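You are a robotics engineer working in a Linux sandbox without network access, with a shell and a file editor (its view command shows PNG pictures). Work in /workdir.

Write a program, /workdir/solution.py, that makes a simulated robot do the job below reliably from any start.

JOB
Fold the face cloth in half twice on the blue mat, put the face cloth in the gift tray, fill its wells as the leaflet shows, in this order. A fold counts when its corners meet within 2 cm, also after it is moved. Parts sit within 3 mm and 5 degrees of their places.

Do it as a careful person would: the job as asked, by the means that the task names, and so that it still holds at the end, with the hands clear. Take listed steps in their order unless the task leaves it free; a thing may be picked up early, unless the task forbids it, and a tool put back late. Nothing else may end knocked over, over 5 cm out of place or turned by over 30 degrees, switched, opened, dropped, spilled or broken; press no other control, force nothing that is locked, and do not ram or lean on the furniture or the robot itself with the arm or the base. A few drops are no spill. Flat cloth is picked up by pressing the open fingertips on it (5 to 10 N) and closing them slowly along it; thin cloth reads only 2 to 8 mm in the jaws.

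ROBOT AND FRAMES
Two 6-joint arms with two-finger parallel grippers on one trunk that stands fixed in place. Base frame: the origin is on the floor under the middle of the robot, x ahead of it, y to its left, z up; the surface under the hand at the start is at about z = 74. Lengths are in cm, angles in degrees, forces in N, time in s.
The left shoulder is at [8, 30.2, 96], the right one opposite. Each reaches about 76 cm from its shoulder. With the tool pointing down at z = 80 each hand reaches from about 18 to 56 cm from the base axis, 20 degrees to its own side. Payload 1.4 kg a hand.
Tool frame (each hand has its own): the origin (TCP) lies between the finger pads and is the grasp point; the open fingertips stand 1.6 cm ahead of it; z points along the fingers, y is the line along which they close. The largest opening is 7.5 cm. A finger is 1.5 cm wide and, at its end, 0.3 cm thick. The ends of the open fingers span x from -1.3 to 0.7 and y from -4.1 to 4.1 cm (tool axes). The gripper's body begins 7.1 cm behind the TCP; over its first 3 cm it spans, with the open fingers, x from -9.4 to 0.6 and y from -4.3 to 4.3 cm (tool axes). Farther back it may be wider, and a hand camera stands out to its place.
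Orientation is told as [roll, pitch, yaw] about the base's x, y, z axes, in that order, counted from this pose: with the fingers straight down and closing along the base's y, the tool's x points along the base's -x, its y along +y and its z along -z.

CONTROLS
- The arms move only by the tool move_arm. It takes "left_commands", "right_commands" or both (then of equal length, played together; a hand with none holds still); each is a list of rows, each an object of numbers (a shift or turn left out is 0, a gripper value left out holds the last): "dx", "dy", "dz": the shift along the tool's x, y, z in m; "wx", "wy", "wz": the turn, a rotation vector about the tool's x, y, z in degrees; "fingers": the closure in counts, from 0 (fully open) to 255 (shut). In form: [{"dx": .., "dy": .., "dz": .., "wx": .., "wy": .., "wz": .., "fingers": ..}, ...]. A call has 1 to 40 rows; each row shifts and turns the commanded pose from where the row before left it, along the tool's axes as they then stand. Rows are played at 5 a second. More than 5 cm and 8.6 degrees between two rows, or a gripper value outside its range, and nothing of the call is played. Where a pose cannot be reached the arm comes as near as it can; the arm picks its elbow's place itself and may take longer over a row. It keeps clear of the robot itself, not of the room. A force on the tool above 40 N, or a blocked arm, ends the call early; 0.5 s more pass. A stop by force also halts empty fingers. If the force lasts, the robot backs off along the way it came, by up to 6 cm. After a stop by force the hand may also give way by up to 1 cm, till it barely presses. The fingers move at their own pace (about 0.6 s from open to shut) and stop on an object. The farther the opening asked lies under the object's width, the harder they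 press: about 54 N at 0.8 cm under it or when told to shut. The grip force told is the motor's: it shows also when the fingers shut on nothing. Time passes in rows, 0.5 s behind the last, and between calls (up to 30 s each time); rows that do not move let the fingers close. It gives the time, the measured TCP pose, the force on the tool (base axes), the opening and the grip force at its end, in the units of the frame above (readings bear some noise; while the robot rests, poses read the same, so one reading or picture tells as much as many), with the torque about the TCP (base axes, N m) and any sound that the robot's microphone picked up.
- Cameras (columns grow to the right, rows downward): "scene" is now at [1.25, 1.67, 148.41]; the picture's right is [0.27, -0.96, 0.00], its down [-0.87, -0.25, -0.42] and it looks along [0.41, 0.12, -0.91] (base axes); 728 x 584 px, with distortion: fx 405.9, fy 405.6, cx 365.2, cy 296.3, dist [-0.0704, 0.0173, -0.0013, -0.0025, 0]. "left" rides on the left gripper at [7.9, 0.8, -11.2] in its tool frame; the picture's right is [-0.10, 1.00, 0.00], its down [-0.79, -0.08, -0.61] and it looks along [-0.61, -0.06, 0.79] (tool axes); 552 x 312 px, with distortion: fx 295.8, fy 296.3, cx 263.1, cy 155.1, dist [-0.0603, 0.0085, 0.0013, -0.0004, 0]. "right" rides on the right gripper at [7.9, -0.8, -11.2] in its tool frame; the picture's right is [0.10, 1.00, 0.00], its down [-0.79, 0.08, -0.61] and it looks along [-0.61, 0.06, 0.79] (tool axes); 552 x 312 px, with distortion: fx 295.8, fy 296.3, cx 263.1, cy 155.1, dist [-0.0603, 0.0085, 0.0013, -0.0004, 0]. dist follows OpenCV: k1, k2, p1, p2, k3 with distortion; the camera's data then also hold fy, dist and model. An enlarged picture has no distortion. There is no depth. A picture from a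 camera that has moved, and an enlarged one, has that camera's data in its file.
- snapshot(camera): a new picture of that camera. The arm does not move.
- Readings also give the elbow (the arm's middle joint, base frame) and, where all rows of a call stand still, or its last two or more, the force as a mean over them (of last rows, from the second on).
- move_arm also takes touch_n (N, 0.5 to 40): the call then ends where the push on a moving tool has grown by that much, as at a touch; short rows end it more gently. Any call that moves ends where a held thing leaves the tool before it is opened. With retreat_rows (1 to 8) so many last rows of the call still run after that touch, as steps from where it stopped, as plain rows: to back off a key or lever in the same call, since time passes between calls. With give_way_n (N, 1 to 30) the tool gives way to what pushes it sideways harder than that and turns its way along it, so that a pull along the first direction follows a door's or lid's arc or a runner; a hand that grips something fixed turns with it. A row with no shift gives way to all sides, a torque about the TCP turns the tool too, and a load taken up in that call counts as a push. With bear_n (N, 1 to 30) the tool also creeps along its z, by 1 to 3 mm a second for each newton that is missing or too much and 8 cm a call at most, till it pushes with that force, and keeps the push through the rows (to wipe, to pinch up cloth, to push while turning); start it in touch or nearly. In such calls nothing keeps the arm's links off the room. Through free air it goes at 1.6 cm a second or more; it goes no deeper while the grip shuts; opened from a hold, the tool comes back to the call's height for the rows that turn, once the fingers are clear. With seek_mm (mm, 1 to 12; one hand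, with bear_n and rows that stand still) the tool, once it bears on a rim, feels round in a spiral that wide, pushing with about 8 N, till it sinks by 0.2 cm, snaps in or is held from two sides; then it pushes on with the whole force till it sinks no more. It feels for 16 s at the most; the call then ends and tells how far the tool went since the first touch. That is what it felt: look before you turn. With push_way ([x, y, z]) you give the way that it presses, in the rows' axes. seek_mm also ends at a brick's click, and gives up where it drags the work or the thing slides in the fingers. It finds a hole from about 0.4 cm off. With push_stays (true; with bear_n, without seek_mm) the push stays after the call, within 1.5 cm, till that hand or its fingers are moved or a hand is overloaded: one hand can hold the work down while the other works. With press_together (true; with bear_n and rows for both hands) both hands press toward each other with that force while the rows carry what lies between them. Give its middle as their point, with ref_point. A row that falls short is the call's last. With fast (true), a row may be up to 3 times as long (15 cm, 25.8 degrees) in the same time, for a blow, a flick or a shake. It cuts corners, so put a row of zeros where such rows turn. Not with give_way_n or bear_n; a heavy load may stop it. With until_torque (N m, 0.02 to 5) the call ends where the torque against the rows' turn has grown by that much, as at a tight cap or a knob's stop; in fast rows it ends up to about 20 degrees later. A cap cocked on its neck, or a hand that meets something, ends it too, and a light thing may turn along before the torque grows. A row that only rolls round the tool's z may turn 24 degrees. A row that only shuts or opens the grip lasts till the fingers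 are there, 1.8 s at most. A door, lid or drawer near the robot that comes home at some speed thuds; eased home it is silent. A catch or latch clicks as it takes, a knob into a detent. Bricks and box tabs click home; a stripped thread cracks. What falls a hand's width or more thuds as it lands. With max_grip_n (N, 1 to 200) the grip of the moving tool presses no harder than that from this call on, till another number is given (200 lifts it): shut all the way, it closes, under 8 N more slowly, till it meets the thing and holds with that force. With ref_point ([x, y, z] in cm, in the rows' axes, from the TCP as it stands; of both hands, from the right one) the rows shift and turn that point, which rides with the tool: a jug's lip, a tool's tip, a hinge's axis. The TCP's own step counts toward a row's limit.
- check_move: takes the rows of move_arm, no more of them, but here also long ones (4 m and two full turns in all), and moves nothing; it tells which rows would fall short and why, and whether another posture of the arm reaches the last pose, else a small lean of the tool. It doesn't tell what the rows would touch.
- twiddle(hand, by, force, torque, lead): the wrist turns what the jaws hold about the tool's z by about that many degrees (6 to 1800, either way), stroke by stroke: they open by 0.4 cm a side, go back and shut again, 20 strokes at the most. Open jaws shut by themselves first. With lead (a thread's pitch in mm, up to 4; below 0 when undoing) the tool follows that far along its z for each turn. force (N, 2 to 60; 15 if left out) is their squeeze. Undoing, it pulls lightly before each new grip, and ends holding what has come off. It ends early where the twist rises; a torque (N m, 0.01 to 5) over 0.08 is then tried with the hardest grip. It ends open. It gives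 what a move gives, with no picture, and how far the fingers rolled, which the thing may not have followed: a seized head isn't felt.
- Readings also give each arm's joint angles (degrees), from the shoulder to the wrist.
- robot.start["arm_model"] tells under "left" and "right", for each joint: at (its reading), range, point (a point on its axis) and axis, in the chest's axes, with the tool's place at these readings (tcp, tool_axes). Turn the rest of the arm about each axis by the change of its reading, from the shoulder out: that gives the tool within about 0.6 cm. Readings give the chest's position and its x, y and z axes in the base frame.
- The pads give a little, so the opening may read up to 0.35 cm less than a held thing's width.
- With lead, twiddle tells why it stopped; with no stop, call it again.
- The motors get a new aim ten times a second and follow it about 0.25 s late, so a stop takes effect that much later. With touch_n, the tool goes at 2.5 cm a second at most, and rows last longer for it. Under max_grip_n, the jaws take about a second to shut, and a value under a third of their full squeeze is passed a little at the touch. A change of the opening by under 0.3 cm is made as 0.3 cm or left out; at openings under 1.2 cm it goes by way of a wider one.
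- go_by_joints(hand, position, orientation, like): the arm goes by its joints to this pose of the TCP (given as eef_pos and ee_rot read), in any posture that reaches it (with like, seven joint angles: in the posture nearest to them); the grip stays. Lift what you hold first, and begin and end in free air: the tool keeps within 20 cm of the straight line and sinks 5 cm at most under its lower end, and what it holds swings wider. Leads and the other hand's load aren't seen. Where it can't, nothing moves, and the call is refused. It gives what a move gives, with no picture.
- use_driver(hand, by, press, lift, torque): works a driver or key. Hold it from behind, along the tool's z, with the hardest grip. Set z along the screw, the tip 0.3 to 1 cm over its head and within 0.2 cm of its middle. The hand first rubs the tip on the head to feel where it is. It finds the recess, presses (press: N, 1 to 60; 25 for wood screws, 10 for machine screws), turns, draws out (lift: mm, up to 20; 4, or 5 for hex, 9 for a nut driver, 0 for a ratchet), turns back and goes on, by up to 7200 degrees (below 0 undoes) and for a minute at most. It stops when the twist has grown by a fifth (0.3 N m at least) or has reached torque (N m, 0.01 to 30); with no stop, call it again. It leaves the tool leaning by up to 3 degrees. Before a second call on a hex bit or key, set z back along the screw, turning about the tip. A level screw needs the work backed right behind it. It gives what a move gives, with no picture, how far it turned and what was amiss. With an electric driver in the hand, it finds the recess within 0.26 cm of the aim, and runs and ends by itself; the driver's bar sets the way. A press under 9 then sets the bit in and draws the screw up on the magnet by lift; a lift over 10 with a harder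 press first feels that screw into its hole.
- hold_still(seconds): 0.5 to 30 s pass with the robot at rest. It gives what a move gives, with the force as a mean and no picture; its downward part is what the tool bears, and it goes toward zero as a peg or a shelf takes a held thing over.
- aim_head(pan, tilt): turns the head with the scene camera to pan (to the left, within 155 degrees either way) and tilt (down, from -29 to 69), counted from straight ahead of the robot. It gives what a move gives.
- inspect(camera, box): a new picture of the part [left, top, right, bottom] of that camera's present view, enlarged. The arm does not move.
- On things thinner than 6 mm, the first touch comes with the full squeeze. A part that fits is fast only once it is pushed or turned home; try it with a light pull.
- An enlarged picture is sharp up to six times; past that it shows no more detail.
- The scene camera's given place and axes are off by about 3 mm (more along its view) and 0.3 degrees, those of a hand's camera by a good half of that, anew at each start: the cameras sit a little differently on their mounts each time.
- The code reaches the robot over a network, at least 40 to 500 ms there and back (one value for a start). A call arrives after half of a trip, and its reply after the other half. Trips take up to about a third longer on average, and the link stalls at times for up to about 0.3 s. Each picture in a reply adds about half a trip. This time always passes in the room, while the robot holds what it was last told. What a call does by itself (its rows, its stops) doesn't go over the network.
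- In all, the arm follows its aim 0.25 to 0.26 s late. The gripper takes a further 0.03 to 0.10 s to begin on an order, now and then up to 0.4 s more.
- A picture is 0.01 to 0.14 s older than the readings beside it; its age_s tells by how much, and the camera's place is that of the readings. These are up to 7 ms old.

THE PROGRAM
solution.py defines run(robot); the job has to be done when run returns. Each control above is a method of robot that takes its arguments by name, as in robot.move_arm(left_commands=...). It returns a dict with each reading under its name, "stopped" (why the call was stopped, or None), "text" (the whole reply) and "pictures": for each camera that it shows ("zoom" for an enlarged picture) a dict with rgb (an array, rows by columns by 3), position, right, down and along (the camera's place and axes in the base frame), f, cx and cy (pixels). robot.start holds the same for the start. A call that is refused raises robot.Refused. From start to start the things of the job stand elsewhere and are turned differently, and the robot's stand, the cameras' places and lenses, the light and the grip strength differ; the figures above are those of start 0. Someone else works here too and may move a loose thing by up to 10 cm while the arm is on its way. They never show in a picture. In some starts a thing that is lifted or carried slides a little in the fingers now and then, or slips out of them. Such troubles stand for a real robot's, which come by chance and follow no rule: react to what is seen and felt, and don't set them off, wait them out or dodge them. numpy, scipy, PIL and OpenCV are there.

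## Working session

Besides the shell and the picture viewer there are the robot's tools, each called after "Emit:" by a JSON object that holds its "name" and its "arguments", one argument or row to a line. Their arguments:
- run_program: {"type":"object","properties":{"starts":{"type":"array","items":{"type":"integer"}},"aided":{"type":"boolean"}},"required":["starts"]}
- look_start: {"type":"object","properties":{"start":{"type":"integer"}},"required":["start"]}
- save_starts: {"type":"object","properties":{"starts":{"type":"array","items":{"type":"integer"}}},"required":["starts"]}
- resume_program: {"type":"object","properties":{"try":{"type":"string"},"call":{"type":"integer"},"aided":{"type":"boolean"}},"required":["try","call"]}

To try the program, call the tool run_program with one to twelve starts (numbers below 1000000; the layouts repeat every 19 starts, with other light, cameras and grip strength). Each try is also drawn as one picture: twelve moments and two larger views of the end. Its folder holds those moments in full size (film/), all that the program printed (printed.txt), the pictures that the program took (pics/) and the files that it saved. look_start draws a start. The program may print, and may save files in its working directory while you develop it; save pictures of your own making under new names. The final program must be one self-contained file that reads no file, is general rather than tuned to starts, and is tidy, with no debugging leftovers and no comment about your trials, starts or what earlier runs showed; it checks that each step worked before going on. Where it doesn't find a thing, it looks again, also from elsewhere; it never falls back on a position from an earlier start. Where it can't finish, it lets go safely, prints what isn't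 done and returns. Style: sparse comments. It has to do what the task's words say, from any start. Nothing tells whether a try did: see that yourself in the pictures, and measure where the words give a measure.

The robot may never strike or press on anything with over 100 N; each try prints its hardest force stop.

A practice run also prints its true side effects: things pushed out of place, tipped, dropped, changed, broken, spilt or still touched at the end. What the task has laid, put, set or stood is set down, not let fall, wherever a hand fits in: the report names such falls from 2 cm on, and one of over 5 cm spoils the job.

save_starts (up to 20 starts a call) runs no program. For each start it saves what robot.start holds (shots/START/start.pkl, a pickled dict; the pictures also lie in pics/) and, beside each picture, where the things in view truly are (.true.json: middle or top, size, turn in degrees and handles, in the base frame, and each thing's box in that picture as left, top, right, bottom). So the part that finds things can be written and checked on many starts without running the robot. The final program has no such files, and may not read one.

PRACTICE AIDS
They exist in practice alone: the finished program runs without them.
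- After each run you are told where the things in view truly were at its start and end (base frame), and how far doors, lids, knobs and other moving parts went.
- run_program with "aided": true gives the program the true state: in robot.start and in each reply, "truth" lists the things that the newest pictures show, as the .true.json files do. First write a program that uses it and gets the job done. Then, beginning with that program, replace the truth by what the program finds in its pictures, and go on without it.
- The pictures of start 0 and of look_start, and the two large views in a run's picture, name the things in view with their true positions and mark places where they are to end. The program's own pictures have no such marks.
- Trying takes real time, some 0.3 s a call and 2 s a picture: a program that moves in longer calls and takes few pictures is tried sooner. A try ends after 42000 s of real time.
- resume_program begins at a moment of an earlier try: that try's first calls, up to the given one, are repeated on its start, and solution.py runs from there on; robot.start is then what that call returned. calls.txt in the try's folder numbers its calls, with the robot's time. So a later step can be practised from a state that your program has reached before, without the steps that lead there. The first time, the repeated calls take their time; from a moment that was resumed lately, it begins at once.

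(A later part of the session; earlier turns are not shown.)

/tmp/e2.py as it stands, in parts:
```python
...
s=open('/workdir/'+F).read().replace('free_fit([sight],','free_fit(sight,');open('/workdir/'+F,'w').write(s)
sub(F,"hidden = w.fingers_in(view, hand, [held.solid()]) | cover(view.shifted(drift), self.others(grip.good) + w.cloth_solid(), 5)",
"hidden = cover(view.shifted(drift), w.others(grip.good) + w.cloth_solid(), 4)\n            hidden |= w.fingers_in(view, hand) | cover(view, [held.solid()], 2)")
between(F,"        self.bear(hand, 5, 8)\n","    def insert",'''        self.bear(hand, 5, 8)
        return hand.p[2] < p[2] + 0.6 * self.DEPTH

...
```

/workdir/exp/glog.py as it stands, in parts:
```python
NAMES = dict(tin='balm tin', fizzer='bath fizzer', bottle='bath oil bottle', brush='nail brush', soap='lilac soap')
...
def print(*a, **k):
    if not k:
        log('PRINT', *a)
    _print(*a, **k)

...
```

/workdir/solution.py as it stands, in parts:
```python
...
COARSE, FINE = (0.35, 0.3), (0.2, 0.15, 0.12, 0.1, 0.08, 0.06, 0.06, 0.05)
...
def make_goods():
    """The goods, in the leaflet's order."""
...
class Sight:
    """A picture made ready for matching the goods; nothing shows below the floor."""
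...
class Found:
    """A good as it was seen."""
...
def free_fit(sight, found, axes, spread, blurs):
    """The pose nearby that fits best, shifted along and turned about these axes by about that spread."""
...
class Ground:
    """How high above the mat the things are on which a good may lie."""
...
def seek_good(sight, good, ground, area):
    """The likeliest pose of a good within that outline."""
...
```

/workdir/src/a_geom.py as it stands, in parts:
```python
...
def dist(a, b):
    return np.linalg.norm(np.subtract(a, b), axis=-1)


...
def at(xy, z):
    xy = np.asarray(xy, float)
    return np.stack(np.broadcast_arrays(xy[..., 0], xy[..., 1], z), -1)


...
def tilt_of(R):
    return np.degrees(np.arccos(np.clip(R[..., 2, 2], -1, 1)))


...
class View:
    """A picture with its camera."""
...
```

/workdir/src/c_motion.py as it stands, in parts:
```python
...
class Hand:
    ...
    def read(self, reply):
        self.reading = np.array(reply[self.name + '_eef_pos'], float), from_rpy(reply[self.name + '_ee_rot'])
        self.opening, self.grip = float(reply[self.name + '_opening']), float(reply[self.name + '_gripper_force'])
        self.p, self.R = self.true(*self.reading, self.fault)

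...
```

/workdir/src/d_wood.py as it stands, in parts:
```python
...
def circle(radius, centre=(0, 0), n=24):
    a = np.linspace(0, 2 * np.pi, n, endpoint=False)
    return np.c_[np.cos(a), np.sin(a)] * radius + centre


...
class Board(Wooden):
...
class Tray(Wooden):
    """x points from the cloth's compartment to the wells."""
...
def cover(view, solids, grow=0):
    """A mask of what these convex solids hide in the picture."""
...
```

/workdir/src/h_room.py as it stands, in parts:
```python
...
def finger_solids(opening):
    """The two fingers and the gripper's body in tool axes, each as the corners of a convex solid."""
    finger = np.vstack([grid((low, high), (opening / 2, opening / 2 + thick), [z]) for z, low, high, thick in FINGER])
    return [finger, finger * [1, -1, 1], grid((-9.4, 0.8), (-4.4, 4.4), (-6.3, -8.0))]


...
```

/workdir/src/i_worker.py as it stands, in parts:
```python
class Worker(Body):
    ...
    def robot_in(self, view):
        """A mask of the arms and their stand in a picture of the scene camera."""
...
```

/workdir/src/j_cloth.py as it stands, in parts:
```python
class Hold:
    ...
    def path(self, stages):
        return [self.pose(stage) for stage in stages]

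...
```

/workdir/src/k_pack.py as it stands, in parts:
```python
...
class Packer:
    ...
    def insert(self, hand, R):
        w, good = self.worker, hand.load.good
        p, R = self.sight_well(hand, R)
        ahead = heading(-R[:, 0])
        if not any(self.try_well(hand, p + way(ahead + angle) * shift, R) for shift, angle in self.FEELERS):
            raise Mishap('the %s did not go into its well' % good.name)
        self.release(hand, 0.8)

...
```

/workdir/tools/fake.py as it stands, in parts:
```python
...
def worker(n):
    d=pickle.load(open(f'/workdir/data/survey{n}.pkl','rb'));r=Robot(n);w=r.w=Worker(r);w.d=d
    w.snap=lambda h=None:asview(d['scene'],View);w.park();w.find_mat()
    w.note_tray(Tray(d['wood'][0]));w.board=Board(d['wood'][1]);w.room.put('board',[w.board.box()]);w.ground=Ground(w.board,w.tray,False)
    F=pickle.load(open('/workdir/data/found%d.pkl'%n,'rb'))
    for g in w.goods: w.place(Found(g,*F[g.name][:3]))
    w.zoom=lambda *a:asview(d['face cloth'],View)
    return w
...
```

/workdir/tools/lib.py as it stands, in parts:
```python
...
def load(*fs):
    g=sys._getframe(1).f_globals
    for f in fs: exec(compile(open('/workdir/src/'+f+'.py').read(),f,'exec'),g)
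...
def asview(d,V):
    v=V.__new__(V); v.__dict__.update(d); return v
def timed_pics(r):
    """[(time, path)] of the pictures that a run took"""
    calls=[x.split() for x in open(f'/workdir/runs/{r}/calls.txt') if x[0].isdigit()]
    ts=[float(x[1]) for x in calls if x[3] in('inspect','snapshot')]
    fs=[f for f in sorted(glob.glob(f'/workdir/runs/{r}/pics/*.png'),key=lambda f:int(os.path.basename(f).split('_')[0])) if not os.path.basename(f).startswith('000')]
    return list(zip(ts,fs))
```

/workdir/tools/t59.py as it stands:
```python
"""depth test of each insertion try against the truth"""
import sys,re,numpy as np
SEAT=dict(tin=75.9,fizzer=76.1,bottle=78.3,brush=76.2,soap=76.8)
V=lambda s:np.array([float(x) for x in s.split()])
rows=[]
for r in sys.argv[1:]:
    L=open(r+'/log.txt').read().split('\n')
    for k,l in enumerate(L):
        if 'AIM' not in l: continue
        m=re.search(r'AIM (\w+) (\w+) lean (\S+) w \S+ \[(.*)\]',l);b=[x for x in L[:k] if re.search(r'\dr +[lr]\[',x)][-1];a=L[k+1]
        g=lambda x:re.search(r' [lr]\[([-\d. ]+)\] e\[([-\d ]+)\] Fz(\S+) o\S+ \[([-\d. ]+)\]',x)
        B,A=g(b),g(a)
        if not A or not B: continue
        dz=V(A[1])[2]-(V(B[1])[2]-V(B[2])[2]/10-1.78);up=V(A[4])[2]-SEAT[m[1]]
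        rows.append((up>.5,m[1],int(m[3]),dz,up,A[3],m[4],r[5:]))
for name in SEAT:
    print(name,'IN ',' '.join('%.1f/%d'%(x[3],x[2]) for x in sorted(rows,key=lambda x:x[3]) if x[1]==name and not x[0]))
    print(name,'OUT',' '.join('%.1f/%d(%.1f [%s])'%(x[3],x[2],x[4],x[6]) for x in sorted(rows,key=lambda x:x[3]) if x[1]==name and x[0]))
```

```bash
cd /workdir && cat tools/t58.py tools/fake.py; ls data | head -80
```

```text
"""held-good fit variants against the truth"""
import sys; sys.path.insert(0,'tools')
exec(open('/workdir/tools/fake.py').read())
def fit(sight,found,axes,spread,blurs,pull):
    def poses(x):
        x=x*spread
        return found.p+x[:,:3]@axes.T,from_rotvec(x[:,3:]@axes.T)@found.R
    def score(x,blur): return sight.score(found.good,*poses(x),blur)-0.01*(np.sqrt(1+dot(x,x))-1)-pull*dot(x[:,:2],x[:,:2])
    x,value=climb(score,np.zeros(6),np.ones(6),blurs)
    return Found(found.good,*(a[0] for a in poses(x[None])),value)
G={g.name:g for g in make_goods()};out={}
for r in sys.argv[1:]:
    last=None
    for f in sorted(glob.glob(r+'/g*_feel.pkl')+glob.glob(r+'/g*_pick.pkl')):
        if 'pick' in f: last=None;continue
        d=pickle.load(open(f,'rb'));t=d['truth'][NAMES[d['name']]];tr=d['truth']['gift tray'];c=np.array(t['centre'])+at(d['tray'][:2]-np.array(tr['centre'][:2]),0)
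        v=asview(d['view'],View);p,R=d['p'],d['R'];S=Sight(v,d['mat'],d['before'][0],cover(v,[s@R.T+p for s in finger_solids(d['o'])],4))
        A=turn(UP,heading(-R[:,0]));ray=unit(c-v.pos)
        if last is None: last={k:(R.T@(d['before'][0]-p),R.T@d['before'][1]) for k in ('none','old','new','new2')}
        row=[]
        for k,(ax,sp,pull) in dict(none=(0,0,0),old=(R,[.15,.08,.25,.2,.4,.3],0),new=(A,[.15,.1,.3,.3,.6,.3],.02),new2=(A,[.15,.1,.25,.3,.6,.3],.04)).items():
            b=Found(G[d['name']],p+R@last[k][0],R@last[k][1]);s=b if k=='none' else fit(S,b,ax,np.array(sp),FINE,pull)
            last[k]=R.T@(s.p-p),R.T@s.R;e=10*(s.p-c)@A;out.setdefault((d['name'],k),[]).append(e);row.append('%s%s'%(k,e.round().astype(int)))
        if max(abs(out[d['name'],k][-1]).max() for k in last)>5.5: print(r[5:],f[-13:-9],d['name'],*row,'tilt',t['tilt'])
for k,e in sorted(out.items()): e=np.array(e);print(k,len(e),'median',np.median(e,0),'mad',1.48*np.median(abs(e-np.median(e,0)),0),'sd',e.std(0))
"""Offline stand-in: a Worker filled from a saved survey, with no robot behind it."""
import sys; sys.path.insert(0,'/workdir/tools')
exec(open('/workdir/tools/t9.py').read().split("if __name__")[0])
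load('b_kin','c_motion','g_clothsee','h_room','i_worker','j_cloth','k_pack')
class Robot:
    class Refused(Exception): pass
    def __init__(s,n): s.start=pickle.load(open(f'/workdir/shots/{n}/start.pkl','rb'));s.rows=0;s.calls=0
    def aim_head(s,**k): pass
    def move_arm(s,left_commands=None,right_commands=None,**k):
        s.calls+=1;s.rows+=len(left_commands or right_commands);out={'stopped':None}
        for r in (left_commands or [])+(right_commands or []):
            assert np.linalg.norm([r.get(k,0) for k in('dx','dy','dz')])<.05 and np.linalg.norm([r.get(k,0) for k in('wx','wy','wz')])<8.6,r
        for h in s.w.hands: out.update({h.name+'_eef_pos':h.order[0],h.name+'_ee_rot':to_rpy(h.order[1]),h.name+'_gripper_force':20,h.name+'_opening':max(h.width,.4)})
        return out
def worker(n):
    d=pickle.load(open(f'/workdir/data/survey{n}.pkl','rb'));r=Robot(n);w=r.w=Worker(r);w.d=d
    w.snap=lambda h=None:asview(d['scene'],View);w.park();w.find_mat()
    w.note_tray(Tray(d['wood'][0]));w.board=Board(d['wood'][1]);w.room.put('board',[w.board.box()]);w.ground=Ground(w.board,w.tray,False)
    F=pickle.load(open('/workdir/data/found%d.pkl'%n,'rb'))
    for g in w.goods: w.place(Found(g,*F[g.name][:3]))
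    w.zoom=lambda *a:asview(d['face cloth'],View)
    return w
def states(run):
    out={}
    with open(f'/workdir/runs/{run}/state.pkl','rb') as f:
        while True:
            try: out.update(pickle.load(f))
            except EOFError: return out
def hand_view(run,path):
    """a run's hand picture with its calibrated camera, and the hand"""
    name='left' if 'left' in path else 'right';start=Robot(0).start;h=Hand(name,start);v0=View(start['pictures'][name]);p,R=h.reading
    mount=R.T@(v0.pos-p),R.T@v0.R;v=View(pic(path));R=v.R@mount[1].T;p=v.pos-R@mount[0]
    h.fault=np.array(next(iter(states(run).values()))[0][name=='right']);v.pos,v.R=h.camera(mount,(p,R),h.fault);h.p,h.R=h.true(p,R,h.fault)
    return v,h
def run_mat(run):
    v=View(pic(timed_pics(run)[0][1]));return mat_colour(v,cover(v,[at(rectangle((18,35),(42,20)),MAT_Z)]))
cal21.pkl
cal27.pkl
cal29.pkl
cal31.pkl
cal37.pkl
cal45.pkl
calfit.pkl
found0.pkl
found1.pkl
found10.pkl
found11.pkl
found12.pkl
found13.pkl
found14.pkl
found15.pkl
found16.pkl
found17.pkl
found18.pkl
found2.pkl
found3.pkl
found4.pkl
found5.pkl
found6.pkl
found7.pkl
found8.pkl
found9.pkl
r022
r023
r025
r026_57
r026_58
r026_59
r026_60
r026_61
r026_62
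r027_63
r027_64
r027_65
r027_66
r027_67
r027_68
r028_69
r028_70
r028_71
r028_72
r028_73
r028_74
r028_75
r028_76
r028_77
r028_78
r028_79
r028_80
r029_88
r029_89
r029_90
r029_91
r029_97
r029_99
r030_114
r030_115
r030_117
r030_120
r030_121
r030_122
steps1.pkl
steps3.pkl
survey0.pkl
survey1.pkl
survey10.pkl
survey11.pkl
survey12.pkl
survey13.pkl
survey14.pkl
survey15.pkl
survey16.pkl
survey17.pkl
survey18.pkl
survey2.pkl
survey3.pkl
```

```bash
cd /workdir && python3 tools/t59.py data/r026_* data/r027_* data/r029_* 2>&1 | tail -12; grep -n "FOAM\|FLOOR\|HEIGHT" src/d_wood.py | head; df -h /workdir | tail -1; grep -c AIM data/r0*/log.txt | grep -v ':0'
```

```text
tin IN  -0.4/20 -0.1/30 -0.0/40 0.1/10 0.2/10 0.2/10
tin OUT 
fizzer IN  -0.2/30 -0.1/20 -0.0/30 0.1/10 0.1/30 0.2/10
fizzer OUT 
bottle IN  -0.1/20 -0.1/30 -0.0/30 -0.0/20 0.1/10 0.2/10
bottle OUT 
brush IN  0.1/20 0.2/20
brush OUT 0.4/10(1.3 [-4.  1.]) 0.6/10(0.6 [ 1. -1.]) 0.6/10(1.3 [-3.  1.]) 0.6/10(0.6 [0. 1.]) 0.7/10(1.4 [-2. -2.])
soap IN  -0.0/10 -0.0/30 0.1/30 0.1/10 1.2/30 1.3/30 1.3/30 1.3/30 1.3/30
soap OUT 1.2/10(1.2 [1. 2.])
55:        return np.vstack([self.world(np.c_[self.OUTLINE, np.full(4, z)]) for z in (0, self.HEIGHT)])
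60:        return at(p, self.HEIGHT), at(n, 0), np.tile(WOOD, (len(p), 1))
70:    OUTLINE, HEIGHT, GAP, BLUE = rectangle((9.5, 13.5)), 0.9, 0.4, 0.3
75:    OUTLINE, HEIGHT, GAP, BLUE = rectangle((16.5, 10.0)), 2.8, 0.8, 1.0
76:    FLOOR, FOAM = 0.52, 1.68
77:    COMPARTMENT = np.array([-6.5, 0.0, FLOOR])
84:        return self.world(at(self.WELLS[name].mean(0), self.FLOOR))
88:        parts = [at(wall, self.HEIGHT) for wall in walls] + [at(self.INLAY, self.FOAM), at(self.OUTLINE, self.FLOOR)]
102:        brim = at(p, self.HEIGHT)
103:        depth = depth_in(self.INLAY, brim, self.FOAM)
/dev/vda        252G  5.6G   76G   7% /
data/r029_88/log.txt:5
data/r029_89/log.txt:4
data/r029_90/log.txt:4
data/r029_91/log.txt:6
data/r029_97/log.txt:6
data/r029_99/log.txt:10
```

```bash
cd /workdir && for r in 89 90; do echo == $r; grep -n "PLAN\|PRINT\| pick\| seat\|AIM\|== " data/r029_$r/log.txt | sed 's#/ *[0-9]* # #' | cut -c1-200 | tail -42; done
```

```text
== 89
417: 620 PRINT Trying again, as the soap is not where it was.
424: 626 PLAN soap [15.5 53.8 76.3] tilt 0 s1.32 [15.5 55.6 75.2] t90 y-86.0 -> left yaw 364 lean 40 w6.4 fit 0.9 None
427: 654     pick d[-20  17  -2] r[1 1 0] s0.61 [15.5 55.6 75.2] t90 y-86.0
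428: 654 PRINT Trying again, as the soap is not where it was.
435: 660 PLAN soap [15.5 53.8 76.3] tilt 0 s1.32 [15.5 55.6 75.2] t90 y-86.0 -> left yaw 364 lean 40 w6.4 fit 0.9 None
438: 689     pick d[-21  16  -1] r[ 1  0 -1] s0.58 [15.5 55.6 75.2] t90 y-86.0
439: 689 PRINT Trying again, as the soap is not where it was.
446: 696 PLAN soap [15.5 53.8 76.3] tilt 0 s1.33 [15.5 55.6 75.2] t90 y-86.0 -> left yaw 363 lean 40 w6.4 fit 0.9 None
449: 727     pick d[-20  16  -1] r[ 2  0 -1] s0.59 [15.5 55.6 75.2] t90 y-86.0
450: 727 PRINT Trying again, as the soap is not where it was.
457: 733 PLAN soap [ 33.2 -10.6  79.6] tilt 9 s0.45 [15.5 55.6 75.2] t90 y-86.0 -> left yaw -0 lean 10 w2.4 fit 0.9 [32.5  9.  76.3]
460: 770     pick d[-23   2   0] r[-4  1  4] s0.53 [15.5 55.6 75.2] t90 y-86.0
461: 770 PRINT Trying again, as the soap is not where it was.
468: 780 PLAN soap [ 18.9 -10.9  79.7] tilt 8 s0.61 [15.5 55.6 75.2] t90 y-86.0 -> right yaw 358 lean 0 w2.4 fit 0.9 [32.5  9.  76.3]
471: 817     pick d[-2 -2  0] r[0 0 0] s0.22 [15.5 55.6 75.2] t90 y-86.0
472: 817 PRINT Trying again, as the soap is not where it was.
479: 823 PLAN soap [ 19.9 -10.2  80.4] tilt 91 s0.56 [15.5 55.6 75.2] t90 y-86.0 -> left yaw 344 lean -10 w2.4 fit 1.0 [35.5  9.  77.2]
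482: 867     pick d[-4  2  0] r[-1 -2 -9] s0.54 [15.5 55.6 75.2] t90 y-86.0
485: 870     pick d[-1  2  0] r[ 2 -2 -4] s0.57 [15.5 55.6 75.2] t90 y-86.0
489: 874 PRINT Trying again, as the fingers did not close on the soap.
496: 884 PLAN soap [ 18.9 -10.8  79.8] tilt 9 s0.61 [15.5 55.6 75.2] t90 y-86.0 -> right yaw 357 lean -20 w2.4 fit 0.9 [32.5  9.  76.3]
499: 920     pick d[ 5 -2  0] r[0 0 0] s0.36 [15.5 55.6 75.2] t90 y-86.0
500: 920 PRINT Trying again, as the soap is not where it was.
507: 926 PLAN soap [ 31.1 -11.   79.5] tilt 0 s0.60 [15.5 55.6 75.2] t90 y-86.0 -> right yaw 86 lean 10 w6.4 fit 1.0 None
510: 942     pick d[ 7 25  0] r[ 0  0 -1] s0.10 [15.5 55.6 75.2] t90 y-86.0
511: 942 PRINT Trying again, as the soap is not where it was.
518: 949 PLAN soap [ 32.9 -10.6  79.9] tilt 12 s0.55 [15.5 55.6 75.2] t90 y-86.0 -> right yaw -2 lean 20 w2.4 fit 0.9 [35.5  9.  76.3]
521: 984     pick d[-24  -1   0] r[ 0  2 10] s0.57 [15.5 55.6 75.2] t90 y-86.0
522: 984 PRINT Trying again, as the soap is not where it was.
529: 990 PLAN soap [15.5 53.8 76.3] tilt 0 s1.33 [15.5 55.6 75.2] t90 y-86.0 -> left yaw 364 lean 40 w6.4 fit 0.9 None
532:1025     pick d[-21   3   0] r[3 2 0] s0.40 [15.5 55.6 75.2] t90 y-86.0
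533:1025 PRINT Trying again, as the soap is not where it was.
540:1031 PLAN soap [15.5 53.8 76.3] tilt 0 s1.31 [15.5 55.6 75.2] t90 y-86.0 -> left yaw 363 lean 40 w6.4 fit 0.9 None
543:1061     pick d[-22  17   0] r[ 1  0 -1] s0.60 [15.5 55.6 75.2] t90 y-86.0
544:1061 PRINT Trying again, as the soap is not where it was.
551:1067 PLAN soap [ 31.1 -11.   79.5] tilt 0 s0.60 [15.5 55.6 75.2] t90 y-86.0 -> right yaw -2 lean 0 w2.4 fit 1.0 None
554:1096     pick d[-7 -2  0] r[0 2 2] s0.46 [15.5 55.6 75.2] t90 y-86.0
555:1096 PRINT Trying again, as the soap is not where it was.
562:1102 PLAN soap [ 32.9 -10.6  79.9] tilt 12 s0.56 [15.5 55.6 75.2] t90 y-86.0 -> left yaw 268 lean 10 w6.4 fit 0.9 [32.5  9.  76.3]
565:1140     pick d[ 13 -25   0] r[-1  1 -2] s0.37 [15.5 55.6 75.2] t90 y-86.0
566:1140 PRINT Stopped, as the soap is not where it was. Not done: soap into its well.
571:1149 == end tin [-1  1] fizzer [1 1] bottle [1 0] brush [1 1] soap [15.5 55.6 75.2] t90 y-86.0 [[25.3,-24.7,77.0],[23.3,-25.3,74.8],[23.6,-25.9,75.4],[22.5,-26.2,75.9]] o0.27 t78.8 1-0(-2.0 -0.6) 
== 90
312: 477 PLAN brush [26.4 37.8 76.2] tilt 8 s1.20 [25.9 37.6 76.3] t9 y70.0 -> left yaw 70 lean 10 w2.6 fit 1.0 [32.5  9.  75.8]
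315: 489     pick d[1 3 0] r[-1  2  0] s1.16 [25.9 37.6 76.3] t9 y70.0
318: 492     pick d[0 0 0] r[-1  0  0] s1.16 [25.9 37.6 76.3] t9 y70.0
332: 511 PLAN brush [32.6  9.1 75.6] tilt 0 s1.11 [31.9  9.  75.7] t0 y60.0 -> right yaw 61 lean 10 w2.6 fit 1.0 None
335: 523     pick d[-2  8  0] r[ 1 -1  0] s1.22 [31.9  9.  75.7] t0 y60.0
338: 526     pick d[-2  0  0] r[1 2 0] s1.25 [31.9  9.  75.7] t0 y60.0
355: 541     AIM brush right lean 10 w 2.6 [-2. -2.]
362: 551     seat brush in 1.08 free 1.29 d[ 4 -6 -3] t13 [ 42.3 -23.4  76.8] t10 y91.0 WELL[ 0 -1]
363: 551 PRINT Trying again, as the brush does not sit in its well.
367: 551 PLAN brush [ 39.1 -12.3  79.1] tilt 161 s1.09 [ 42.3 -23.4  76.8] t10 y91.0 WELL[ 0 -1] -> left yaw 267 lean 40 w2.6 fit 0.8 [32.5  9.  77.6]
370: 576     pick d[ 2 23  1] r[-13   2  -5] s0.72 [ 42.3 -23.4  76.8] t10 y91.0 WELL[ 0 -1]
371: 576 PRINT Trying again, as the brush is not where it was.
378: 586 PLAN brush [40.7 36.5 77.1] tilt 151 s0.89 [ 42.3 -23.4  76.8] t10 y91.0 WELL[ 0 -1] -> left yaw 347 lean 40 w2.6 fit 0.8 [32.5  9.  77.6]
381: 630     pick d[-50  20   0] r[ 6 -3 -1] s0.92 [ 42.3 -23.4  76.8] t10 y91.0 WELL[ 0 -1]
382: 630 PRINT Trying again, as the brush is not where it was.
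389: 639 PRINT Trying again, as the brush is out of reach.
393: 639 PLAN brush [21.4 44.7 76.6] tilt 180 s0.90 [ 42.3 -23.4  76.8] t10 y91.0 WELL[ 0 -1] -> left yaw 74 lean -20 w2.6 fit 1.0 [32.5  9.  75.8]
396: 665     pick d[2 9 0] r[-1  0  0] s0.87 [ 42.3 -23.4  76.8] t10 y91.0 WELL[ 0 -1]
399: 668     pick d[1 1 0] r[0 0 0] s0.99 [ 42.3 -23.4  76.8] t10 y91.0 WELL[ 0 -1]
404: 672 PRINT Trying again, as the fingers did not close on the brush.
411: 678 PRINT Trying again, as the brush is out of reach.
415: 678 PRINT Trying again, as the brush is out of reach.
419: 678 PLAN brush [ 39.1 -12.3  79.1] tilt 161 s1.10 [ 42.3 -23.4  76.8] t10 y91.0 WELL[ 0 -1] -> right yaw 86 lean 40 w2.6 fit 0.8 [35.5  9.  77.6]
422: 787     pick d[-5 -3  0] r[1 0 1] s0.23 [ 42.3 -23.4  76.8] t10 y91.0 WELL[ 0 -1]
423: 787 PRINT Trying again, as the brush is not where it was.
430: 795 PLAN brush [21.4 44.7 76.6] tilt 180 s0.91 [ 42.3 -23.4  76.8] t10 y91.0 WELL[ 0 -1] -> left yaw 74 lean -20 w2.6 fit 1.0 [32.5  9.  75.8]
433: 836     pick d[ 3 10  0] r[-1  0  0] s0.95 [ 42.3 -23.4  76.8] t10 y91.0 WELL[ 0 -1]
436: 838     pick d[1 1 0] r[0 0 0] s0.97 [ 42.3 -23.4  76.8] t10 y91.0 WELL[ 0 -1]
441: 843 PRINT Trying again, as the fingers did not close on the brush.
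448: 849 PLAN brush [40.8 36.6 76.9] tilt 152 s0.89 [ 42.3 -23.4  76.8] t10 y91.0 WELL[ 0 -1] -> left yaw 346 lean 40 w2.6 fit 0.8 [32.5  9.  77.6]
451: 893     pick d[-57  22  -1] r[6 0 3] s0.84 [ 42.3 -23.4  76.8] t10 y91.0 WELL[ 0 -1]
452: 893 PRINT Trying again, as the brush is not where it was.
459: 902 PLAN brush [21.4 44.7 76.6] tilt 180 s0.91 [ 42.3 -23.4  76.8] t10 y91.0 WELL[ 0 -1] -> left yaw 74 lean -20 w2.6 fit 1.0 [32.5  9.  75.8]
462: 946     pick d[3 9 0] r[-1 -1  0] s0.95 [ 42.3 -23.4  76.8] t10 y91.0 WELL[ 0 -1]
465: 948     pick d[0 1 0] r[0 0 0] s0.98 [ 42.3 -23.4  76.8] t10 y91.0 WELL[ 0 -1]
469: 953 PRINT Trying again, as the fingers did not close on the brush.
476: 958 PLAN brush [21.4 44.7 76.6] tilt 180 s0.91 [ 42.3 -23.4  76.8] t10 y91.0 WELL[ 0 -1] -> left yaw 74 lean -20 w2.6 fit 1.0 [32.5  9.  75.8]
479: 984     pick d[2 7 0] r[-1  2  1] s0.92 [ 42.3 -23.4  76.8] t10 y91.0 WELL[ 0 -1]
482: 986     pick d[1 1 0] r[ 0  1 -1] s0.98 [ 42.3 -23.4  76.8] t10 y91.0 WELL[ 0 -1]
487: 991 PRINT Trying again, as the fingers did not close on the brush.
494: 997 PRINT Stopped, as the brush is out of reach. Not done: brush into its well, soap into its well.
496: 997 == end tin [-2  2] fizzer [0 0] bottle [0 1] brush [ 0 -1] soap [43.5 58.6 75.2] t90 y-30.0 [[24.6,-24.9,78.1],[25.6,-24.7,75.8],[24.2,-25.3,76.0],[23.4,-25.4,76.6]] o0.25 t78.1 1-0(1.0 0.2) 
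```

```bash
cd /workdir && cat > tools/t65.py <<'EOF'
"""all-rests search in the hand's hover pictures against the truth"""
import sys; sys.path.insert(0,'tools')
exec(open('/workdir/tools/fake.py').read())
import time
G={g.name:g for g in make_goods()}
for r in sys.argv[1:]:
    last=None
    for f in sorted(glob.glob(r+'/g*_pick.pkl')):
        d=pickle.load(open(f,'rb'));n=int(f[-12:-9])
        if last==n-1 and abs(d['p'][2]-lz)<4 and dist(d['p'],lp)<4 and d['p'][2]<lz-1: last=None;continue
        last,lz,lp=n,d['p'][2],d['p']
        t=d['truth'][NAMES[d['name']]];b=[x for k,x in d['truth'].items() if 'board' in k][0];c=np.array(t['centre'])
        lay=int(r.split('_')[1])%19;wood=pickle.load(open(f'/workdir/data/survey{lay}.pkl','rb'))['wood']
        ground=Ground(Board(wood[1]),Tray(d['tray']),True)
        v=asview(d['view'],View);p,R=d['p'],d['R'];S=Sight(v,d['mat'],d['before'][0],cover(v,[s@R.T+p for s in finger_solids(d['o'])],4))
        before=Found(G[d['name']],*d['before']);t0=time.time()
        seen=free_fit(S,before,np.eye(3),np.array([.5,.5,.05,1,1,2]),COARSE+FINE)
        o=seek_good(S,before.good,ground,circle(5,before.p[:2]))
        print(r[5:],n,d['name'],'true t%d'%t['tilt'],'| free %.2f e%s t%.0f'%(seen.score,(10*(seen.p-c)).round().astype(int),tilt_of(seen.R)),'| seek',o and '%.2f e%s t%.0f'%(o.score,(10*(o.p-c)).round().astype(int),tilt_of(o.R)),'%.1fs'%(time.time()-t0))
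EOF
timeout 570 python3 tools/t65.py data/r029_89 data/r029_90 > /tmp/a.txt 2>&1 & timeout 570 python3 tools/t65.py data/r029_88 data/r029_91 data/r029_97 data/r029_99 > /tmp/b.txt 2>&1; wait; cat /tmp/a.txt /tmp/b.txt
```

```text
r029_89 1 tin true t0 | free 1.06 e[-9  1  0] t0 | seek 1.08 e[-9  2  0] t0 0.5s
r029_89 4 tin true t0 | free 1.13 e[-4  4  0] t4 | seek 1.15 e[-3  3  0] t0 0.5s
r029_89 11 fizzer true t0 | free 1.28 e[-10   1   0] t2 | seek 1.29 e[-10   1   0] t0 0.4s
r029_89 14 fizzer true t0 | free 1.17 e[-6  4  1] t3 | seek 1.16 e[-5  4  0] t0 0.4s
r029_89 21 bottle true t90 | free 0.97 e[-7  1 -1] t91 | seek 0.77 e[-5 27  3] t85 0.8s
r029_89 24 bottle true t0 | free 1.25 e[-8  7  0] t1 | seek 1.29 e[-8  7  0] t0 0.8s
r029_89 31 brush true t0 | free 1.12 e[-9  0 -1] t0 | seek 1.21 e[-9  0 -1] t0 0.6s
r029_89 34 brush true t0 | free 0.98 e[-14   4   1] t4 | seek 1.17 e[-9  2  0] t180 0.6s
r029_89 41 soap true t90 | free 0.60 e[-21  -2  10] t2 | seek 0.52 e[-56 -12  11] t0 0.6s
r029_89 42 soap true t90 | free 0.61 e[-20  -1   9] t2 | seek 0.45 e[-61  -7  19] t90 0.6s
r029_89 43 soap true t90 | free 0.58 e[-21  -2  10] t1 | seek 0.57 e[-50 -10   0] t90 0.6s
r029_89 44 soap true t90 | free 0.59 e[-20  -2  10] t2 | seek 0.58 e[-49 -10   0] t90 0.6s
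r029_89 45 soap true t90 | free 0.53 e[ 154 -660   44] t5 | seek None 0.2s
r029_89 46 soap true t90 | free 0.22 e[  32 -666   45] t8 | seek 0.55 e[ 102 -624   11] t0 0.6s
r029_89 47 soap true t90 | free 0.54 e[  40 -656   52] t93 | seek None 0.2s
r029_89 49 soap true t90 | free 0.36 e[  39 -667   46] t9 | seek 0.51 e[  55 -638   20] t92 0.6s
r029_89 50 soap true t90 | free 0.10 e[ 163 -641   43] t0 | seek None 0.2s
r029_89 51 soap true t90 | free 0.57 e[ 150 -664   48] t11 | seek None 0.2s
r029_89 52 soap true t90 | free 0.40 e[-21 -15  11] t3 | seek 0.59 e[-50 -10   0] t90 0.7s
r029_89 53 soap true t90 | free 0.60 e[-22  -2  11] t2 | seek 0.56 e[-50 -10   0] t90 0.6s
r029_89 54 soap true t90 | free 0.46 e[ 149 -668   43] t2 | seek 0.84 e[ 116 -689   43] t0 1.1s
r029_89 55 soap true t90 | free 0.37 e[ 187 -688   47] t10 | seek None 0.2s
r029_90 1 tin true t16 | free 1.27 e[7 5 0] t14 | seek 1.29 e[7 5 0] t16 0.4s
r029_90 4 tin true t0 | free 0.98 e[ 2 12  0] t2 | seek 1.00 e[ 4 12  0] t0 0.5s
r029_90 11 fizzer true t0 | free 1.16 e[5 5 0] t1 | seek 1.18 e[5 5 0] t0 0.4s
r029_90 14 fizzer true t0 | free 1.14 e[4 8 2] t2 | seek 1.16 e[5 8 0] t0 0.6s
r029_90 16 fizzer true t0 | free 1.20 e[ 6 10  2] t1 | seek 1.21 e[ 7 12  0] t0 0.4s
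r029_90 23 bottle true t0 | free 0.99 e[ 5  4 -1] t0 | seek 1.01 e[3 4 0] t0 1.3s
r029_90 30 brush true t9 | free 1.15 e[ 5  5 -1] t9 | seek 1.19 e[ 5  5 -1] t9 0.6s
r029_90 33 brush true t0 | free 1.31 e[ 5 10  1] t4 | seek 1.36 e[ 5 10 -1] t0 0.6s
r029_90 40 brush true t10 | free 0.72 e[-30 134  25] t168 | seek None 0.2s
r029_90 41 brush true t10 | free 0.92 e[-66 618   3] t157 | seek None 0.2s
r029_90 42 brush true t10 | free 0.87 e[-207  690   -2] t179 | seek 0.78 e[-207  690   -2] t180 1.0s
r029_90 44 brush true t10 | free 0.23 e[-37 108  23] t162 | seek 0.77 e[-61  87  17] t90 1.0s
r029_90 45 brush true t10 | free 0.95 e[-206  691   -2] t179 | seek 0.88 e[-206  690   -2] t180 1.0s
r029_90 47 brush true t10 | free 0.84 e[-71 622   1] t155 | seek None 0.2s
r029_90 48 brush true t10 | free 0.95 e[-206  691   -1] t178 | seek 0.88 e[-206  690   -2] t180 1.0s
r029_90 50 brush true t10 | free 0.92 e[-207  688   -2] t177 | seek 0.82 e[-207  688   -2] t180 1.0s
r029_88 1 tin true t0 | free 1.19 e[-4  0  0] t0 | seek 1.20 e[-1  0  0] t0 0.5s
r029_88 8 fizzer true t23 | free 1.09 e[0 2 2] t22 | seek 1.13 e[6 3 5] t56 0.5s
r029_88 10 fizzer true t0 | free 1.29 e[-2  3  0] t1 | seek 1.30 e[-2  3  0] t0 0.4s
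r029_88 17 bottle true t0 | free 1.14 e[0 3 0] t2 | seek 1.16 e[0 3 0] t0 0.8s
r029_88 24 brush true t0 | free 1.09 e[-2  0  0] t1 | seek 1.16 e[-1  0 -1] t0 0.6s
r029_88 31 soap true t0 | free 1.09 e[0 3 2] t1 | seek 1.14 e[3 4 0] t0 0.7s
r029_91 1 tin true t0 | free 0.99 e[-4  2  0] t1 | seek 1.01 e[-4  2  0] t0 0.5s
r029_91 8 fizzer true t0 | free 1.06 e[-7  3  0] t1 | seek 1.09 e[-7  3  0] t0 0.5s
r029_91 15 bottle true t0 | free 1.08 e[-3  3 -1] t1 | seek 1.11 e[-4  3  0] t0 0.8s
r029_91 22 brush true t0 | free 0.76 e[-3  3 -1] t0 | seek 0.91 e[-27  21   0] t180 0.6s
r029_91 29 soap true t0 | free 1.10 e[-5  4  1] t1 | seek 1.11 e[-5  4  0] t0 0.6s
r029_97 1 tin true t0 | free 1.22 e[ 0 -2  0] t0 | seek 1.25 e[ 0 -1  0] t0 0.5s
r029_97 8 fizzer true t0 | free 1.24 e[1 0 0] t1 | seek 1.26 e[ 1 -1  0] t0 0.4s
r029_97 15 bottle true t0 | free 1.22 e[2 0 0] t1 | seek 1.24 e[2 0 0] t0 0.8s
r029_97 22 brush true t0 | free 1.40 e[1 0 0] t1 | seek 1.46 e[ 1 -1 -1] t0 0.7s
r029_97 29 soap true t0 | free 1.17 e[ 1 -2  0] t1 | seek 1.19 e[ 1 -1  0] t1 0.6s
r029_97 40 brush true t0 | free 1.37 e[ 2 -4  1] t2 | seek 1.32 e[ 2 -6 -1] t2 0.9s
r029_99 1 tin true t0 | free 1.24 e[-8  1  0] t1 | seek 1.27 e[-8  0  0] t0 0.4s
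r029_99 8 fizzer true t0 | free 0.23 e[82 47  1] t1 | seek None 0.2s
r029_99 9 fizzer true t0 | free 1.27 e[-10   2   0] t1 | seek 1.30 e[-10   2   0] t0 0.4s
r029_99 12 fizzer true t0 | free 1.25 e[2 2 1] t2 | seek 1.25 e[2 2 0] t0 0.4s
r029_99 19 bottle true t0 | free 1.14 e[-7  4 -2] t3 | seek 1.02 e[-8  0  0] t0 0.8s
r029_99 26 brush true t0 | free 1.08 e[-11   5  -1] t1 | seek 1.19 e[-11   4  -1] t0 0.6s
r029_99 29 brush true t0 | free 0.90 e[-3  3  0] t1 | seek 1.22 e[1 2 0] t180 0.6s
r029_99 36 soap true t0 | free 1.13 e[-13   1  -1] t1 | seek 1.15 e[-14   1   0] t0 0.7s
r029_99 43 soap true t0 | free 1.05 e[3 3 1] t2 | seek 1.02 e[3 4 0] t0 0.7s
```

```bash
cd /workdir && cat > /tmp/v.py <<'EOF'
import sys; sys.path.insert(0,'tools')
exec(open('/workdir/tools/fake.py').read())
ims=[]
for r,n in (('r029_89',41),('r029_89',34),('r029_91',22),('r029_99',29)):
    d=pickle.load(open('data/%s/g%03d_pick.pkl'%(r,n),'rb'));ims.append(d['view']['rgb'])
im=np.vstack([np.hstack(ims[:2]),np.hstack(ims[2:])])
cv2.imwrite('/tmp/v.png',cv2.resize(im,None,fx=1.4,fy=1.4)[...,::-1])
d=pickle.load(open('data/survey13.pkl','rb'));print(d.keys())
cv2.imwrite('/tmp/v2.png',asview(d['lilac soap'],View).rgb[...,::-1])
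EOF
python3 /tmp/v.py
```

```text
dict_keys(['truth', 'scene', 'goods', 'face cloth', 'gift tray', 'bath oil bottle', 'balm tin', 'bath fizzer', 'lilac soap', 'nail brush', 'fix', 'wood'])
```

View /tmp/v.png

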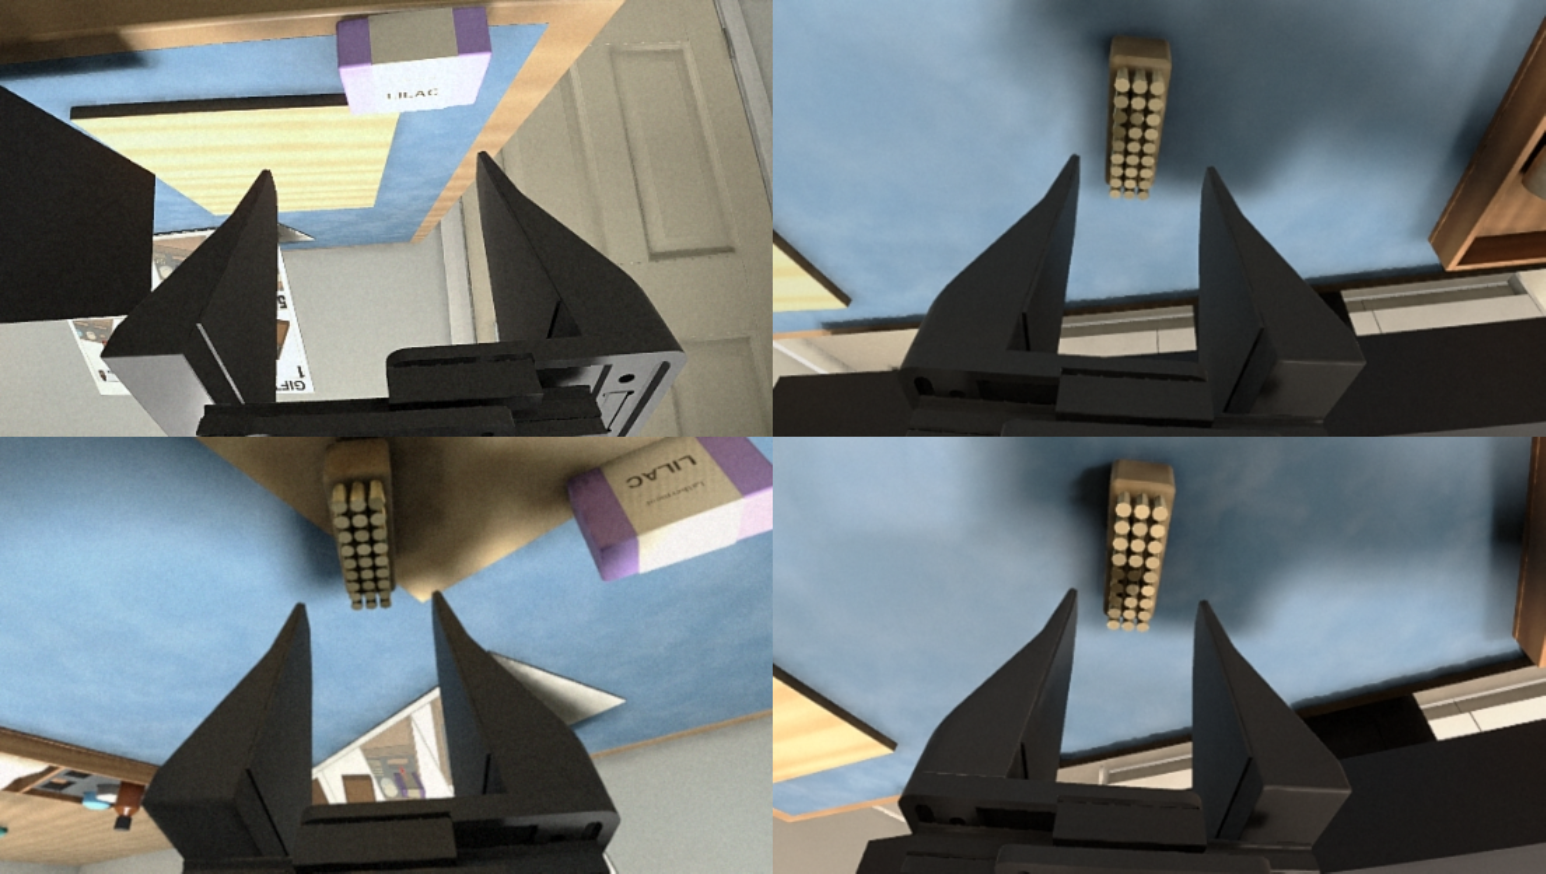

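View /tmp/v2.png

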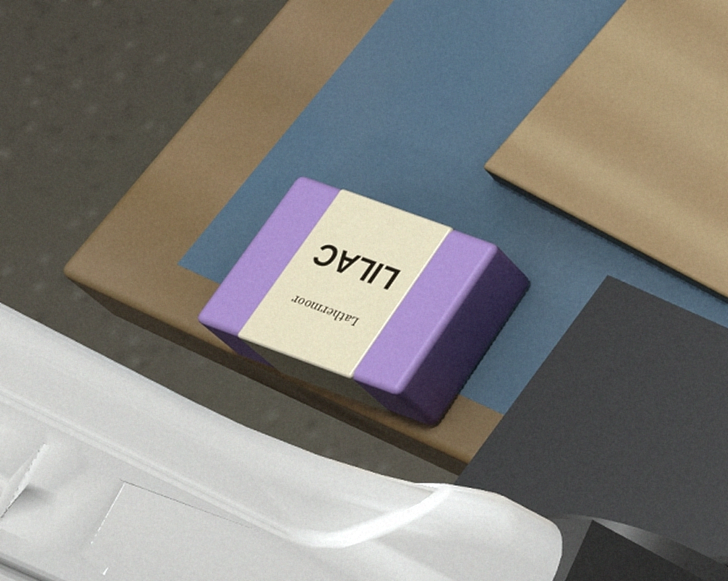

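```bash
cd /workdir && ls runs | tail -30; grep -n "PLAN soap\|== ready" data/r029_89/log.txt | head -3; cat tools/t64.py; ls runs/029*89*/pics 2>/dev/null | wc -l
```

```text
027_start63
027_start64
027_start65
027_start66
027_start67
027_start68
028_start69
028_start70
028_start71
028_start72
028_start73
028_start74
028_start75
028_start76
028_start77
028_start78
028_start79
028_start80
029_start88
029_start89
029_start90
029_start91
029_start97
029_start99
030_start114
030_start115
030_start117
030_start120
030_start121
030_start122
21:  77/ 159 == ready (3, array([-0.4,  0. ,  0.2,  0.2, -0.2,  2.4])) (3, array([-0.5,  0.1,  0.2,  2.1, -1.9,  2.4])) fizzer 1.28 tin 1.21 brush 1.05 bottle 0.85 soap 1.28
413: 610/2055 PLAN soap [15.5 53.8 76.3] tilt 0 s1.32 [15.5 55.6 75.2] t90 y-86.0 -> left yaw 363 lean 40 w6.4 fit 0.9 None
424: 626/2146 PLAN soap [15.5 53.8 76.3] tilt 0 s1.32 [15.5 55.6 75.2] t90 y-86.0 -> left yaw 364 lean 40 w6.4 fit 0.9 None
"""search for a good in the saved surveys: score, error, and the best false one"""
exec(open('/workdir/tools/fake.py').read())
import multiprocessing as mp
def go(n):
    w=worker(n);z=asview(w.d['goods'],View);S=Sight(z,w.mat,at(w.board.pose,74));g=[g for g in w.goods if g.name==sys.argv[1]][0];t=T(w.d,NAMES[g.name])
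    off=at(w.board.pose[:2]-T(w.d,'goods board')['centre'][:2],0);area=rectangle((23,26),(37,52));f=seek_good(S,g,w.ground,area)
    o=seek_good(Sight(z,w.mat,at(w.board.pose,74),cover(z,[w.found[g.name].solid()],3)),g,w.ground,area)
    return '%2d s%.2f e%s t%d/%d false %s'%(n,f.score,(10*(f.p-t['centre']-off)).round().astype(int),tilt_of(f.R),t['tilt'],o and '%.2f t%d'%(o.score,tilt_of(o.R)))
with mp.Pool(2) as P:
    for i,o in enumerate(P.imap(go,range(19))): print(o,end=' | ' if i%2==0 else '\n')
814
```

```bash
cd /workdir && python3 tools/t64.py soap; echo; cat > /tmp/v.py <<'EOF'
import sys; sys.path.insert(0,'tools')
exec(open('/workdir/tools/fake.py').read())
P=timed_pics('029_start89')
c=[(t,p) for t,p in P if 605<=t<=612]
print(c)
EOF
python3 /tmp/v.py
```

```text
 0 s1.12 e[1 1 0] t0/0 false 0.51 t90 |  1 s1.14 e[0 1 0] t1/0 false 0.67 t7
 2 s1.18 e[-1  0  0] t0/0 false 0.52 t86 |  3 s1.13 e[1 0 0] t0/0 false 0.48 t90
 4 s1.11 e[-1  1  0] t0/0 false 0.55 t90 |  5 s1.12 e[-1  0  0] t0/0 false 0.51 t90
 6 s1.08 e[0 0 0] t0/0 false 0.52 t90 |  7 s1.12 e[0 1 0] t0/0 false 0.52 t90
 8 s1.12 e[ 2  2 -1] t11/13 false 0.81 t12 |  9 s1.21 e[ 2  3 -1] t11/13 false 0.51 t90
10 s1.03 e[0 0 0] t0/0 false 0.57 t0 | 11 s1.11 e[-1  1  0] t0/0 false 0.52 t90
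12 s1.03 e[0 1 0] t0/0 false 0.56 t90 | 13 s1.24 e[0 0 0] t90/90 false 0.49 t90
14 s1.18 e[0 1 0] t90/90 false 0.51 t77 | 15 s1.16 e[1 1 0] t0/0 false 0.61 t90
16 s1.19 e[1 0 0] t0/0 false 0.51 t90 | 17 s1.30 e[0 0 0] t0/0 false 0.55 t90
18 s1.28 e[ 2  2 -1] t12/14 false 0.57 t101 | 
[(609.6, '/workdir/runs/029_start89/pics/408_zoom.png'), (609.8, '/workdir/runs/029_start89/pics/409_zoom.png'), (610.5, '/workdir/runs/029_start89/pics/410_zoom.png'), (610.7, '/workdir/runs/029_start89/pics/411_zoom.png'), (610.9, '/workdir/runs/029_start89/pics/412_zoom.png'), (611.5, '/workdir/runs/029_start89/pics/413_zoom.png')]
```

```bash
cd /workdir && python3 - <<'EOF'
import cv2,numpy as np
ims=[cv2.imread('/workdir/runs/029_start89/pics/%d_zoom.png'%n) for n in (411,412,413)]
ims=[cv2.resize(i,(int(i.shape[1]*420/i.shape[0]),420)) for i in ims]
cv2.imwrite('/tmp/v.png',np.hstack(ims))
EOF
```

```text
(no output)
```

View /tmp/v.png

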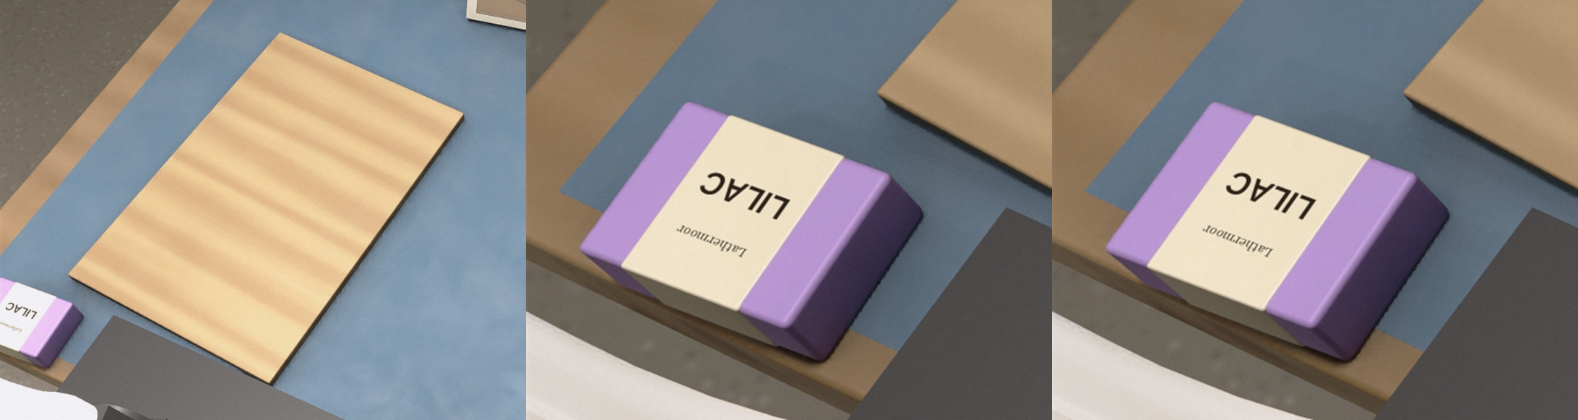

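```bash
cd /workdir && cat > /tmp/v.py <<'EOF'
import sys; sys.path.insert(0,'tools')
exec(open('/workdir/tools/fake.py').read())
w=worker(13);v=View(pic('/workdir/runs/029_start89/pics/413_zoom.png'))
m=w.robot_in(v);im=v.rgb.copy();im[m>0]=im[m>0]//2
s=View(pic([p for t,p in timed_pics('029_start89') if 'scene' in p and t<612][-1]));m2=w.robot_in(s);im2=s.rgb.copy();im2[m2>0]=im2[m2>0]//2+np.array([100,0,0],np.uint8)
g=w.goods[-1]
for hid in (m,None):
    S=Sight(v,w.mat,at((15.5,55.6),76),hid);f=seek_good(S,g,w.ground,circle(4,(15.5,54)));print(f.p,f.score,tilt_of(f.R))
im=cv2.resize(im,(int(im.shape[1]*584/im.shape[0]),584))
cv2.imwrite('/tmp/v.png',np.hstack([im,im2])[...,::-1])
EOF
python3 /tmp/v.py
```

```text
Traceback (most recent call last):
  File "/tmp/v.py", line 8, in <module>
    S=Sight(v,w.mat,at((15.5,55.6),76),hid);f=seek_good(S,g,w.ground,circle(4,(15.5,54)));print(f.p,f.score,tilt_of(f.R))
                                                                                                ^^^
AttributeError: 'NoneType' object has no attribute 'p'
```

View /tmp/v.png

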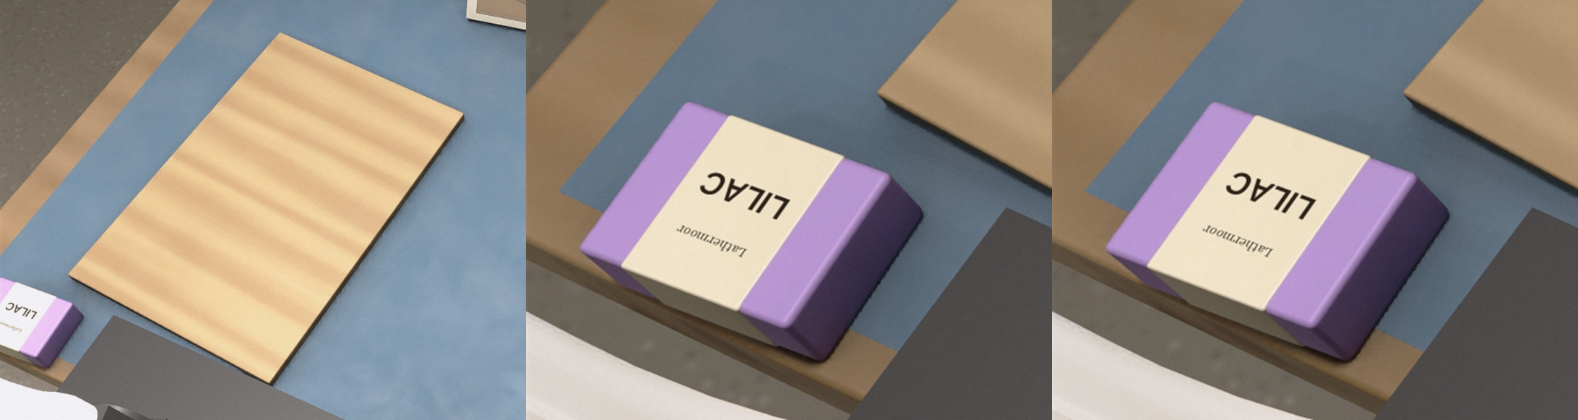

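```bash
cd /workdir && sed -i 's/print(f.p,f.score,tilt_of(f.R))/print(f and (f.p,f.score,tilt_of(f.R)))/' /tmp/v.py && python3 /tmp/v.py
```

```text
None
(array([14.8, 55.3, 75.2]), 1.3177714604687039, np.float64(90.0))
```

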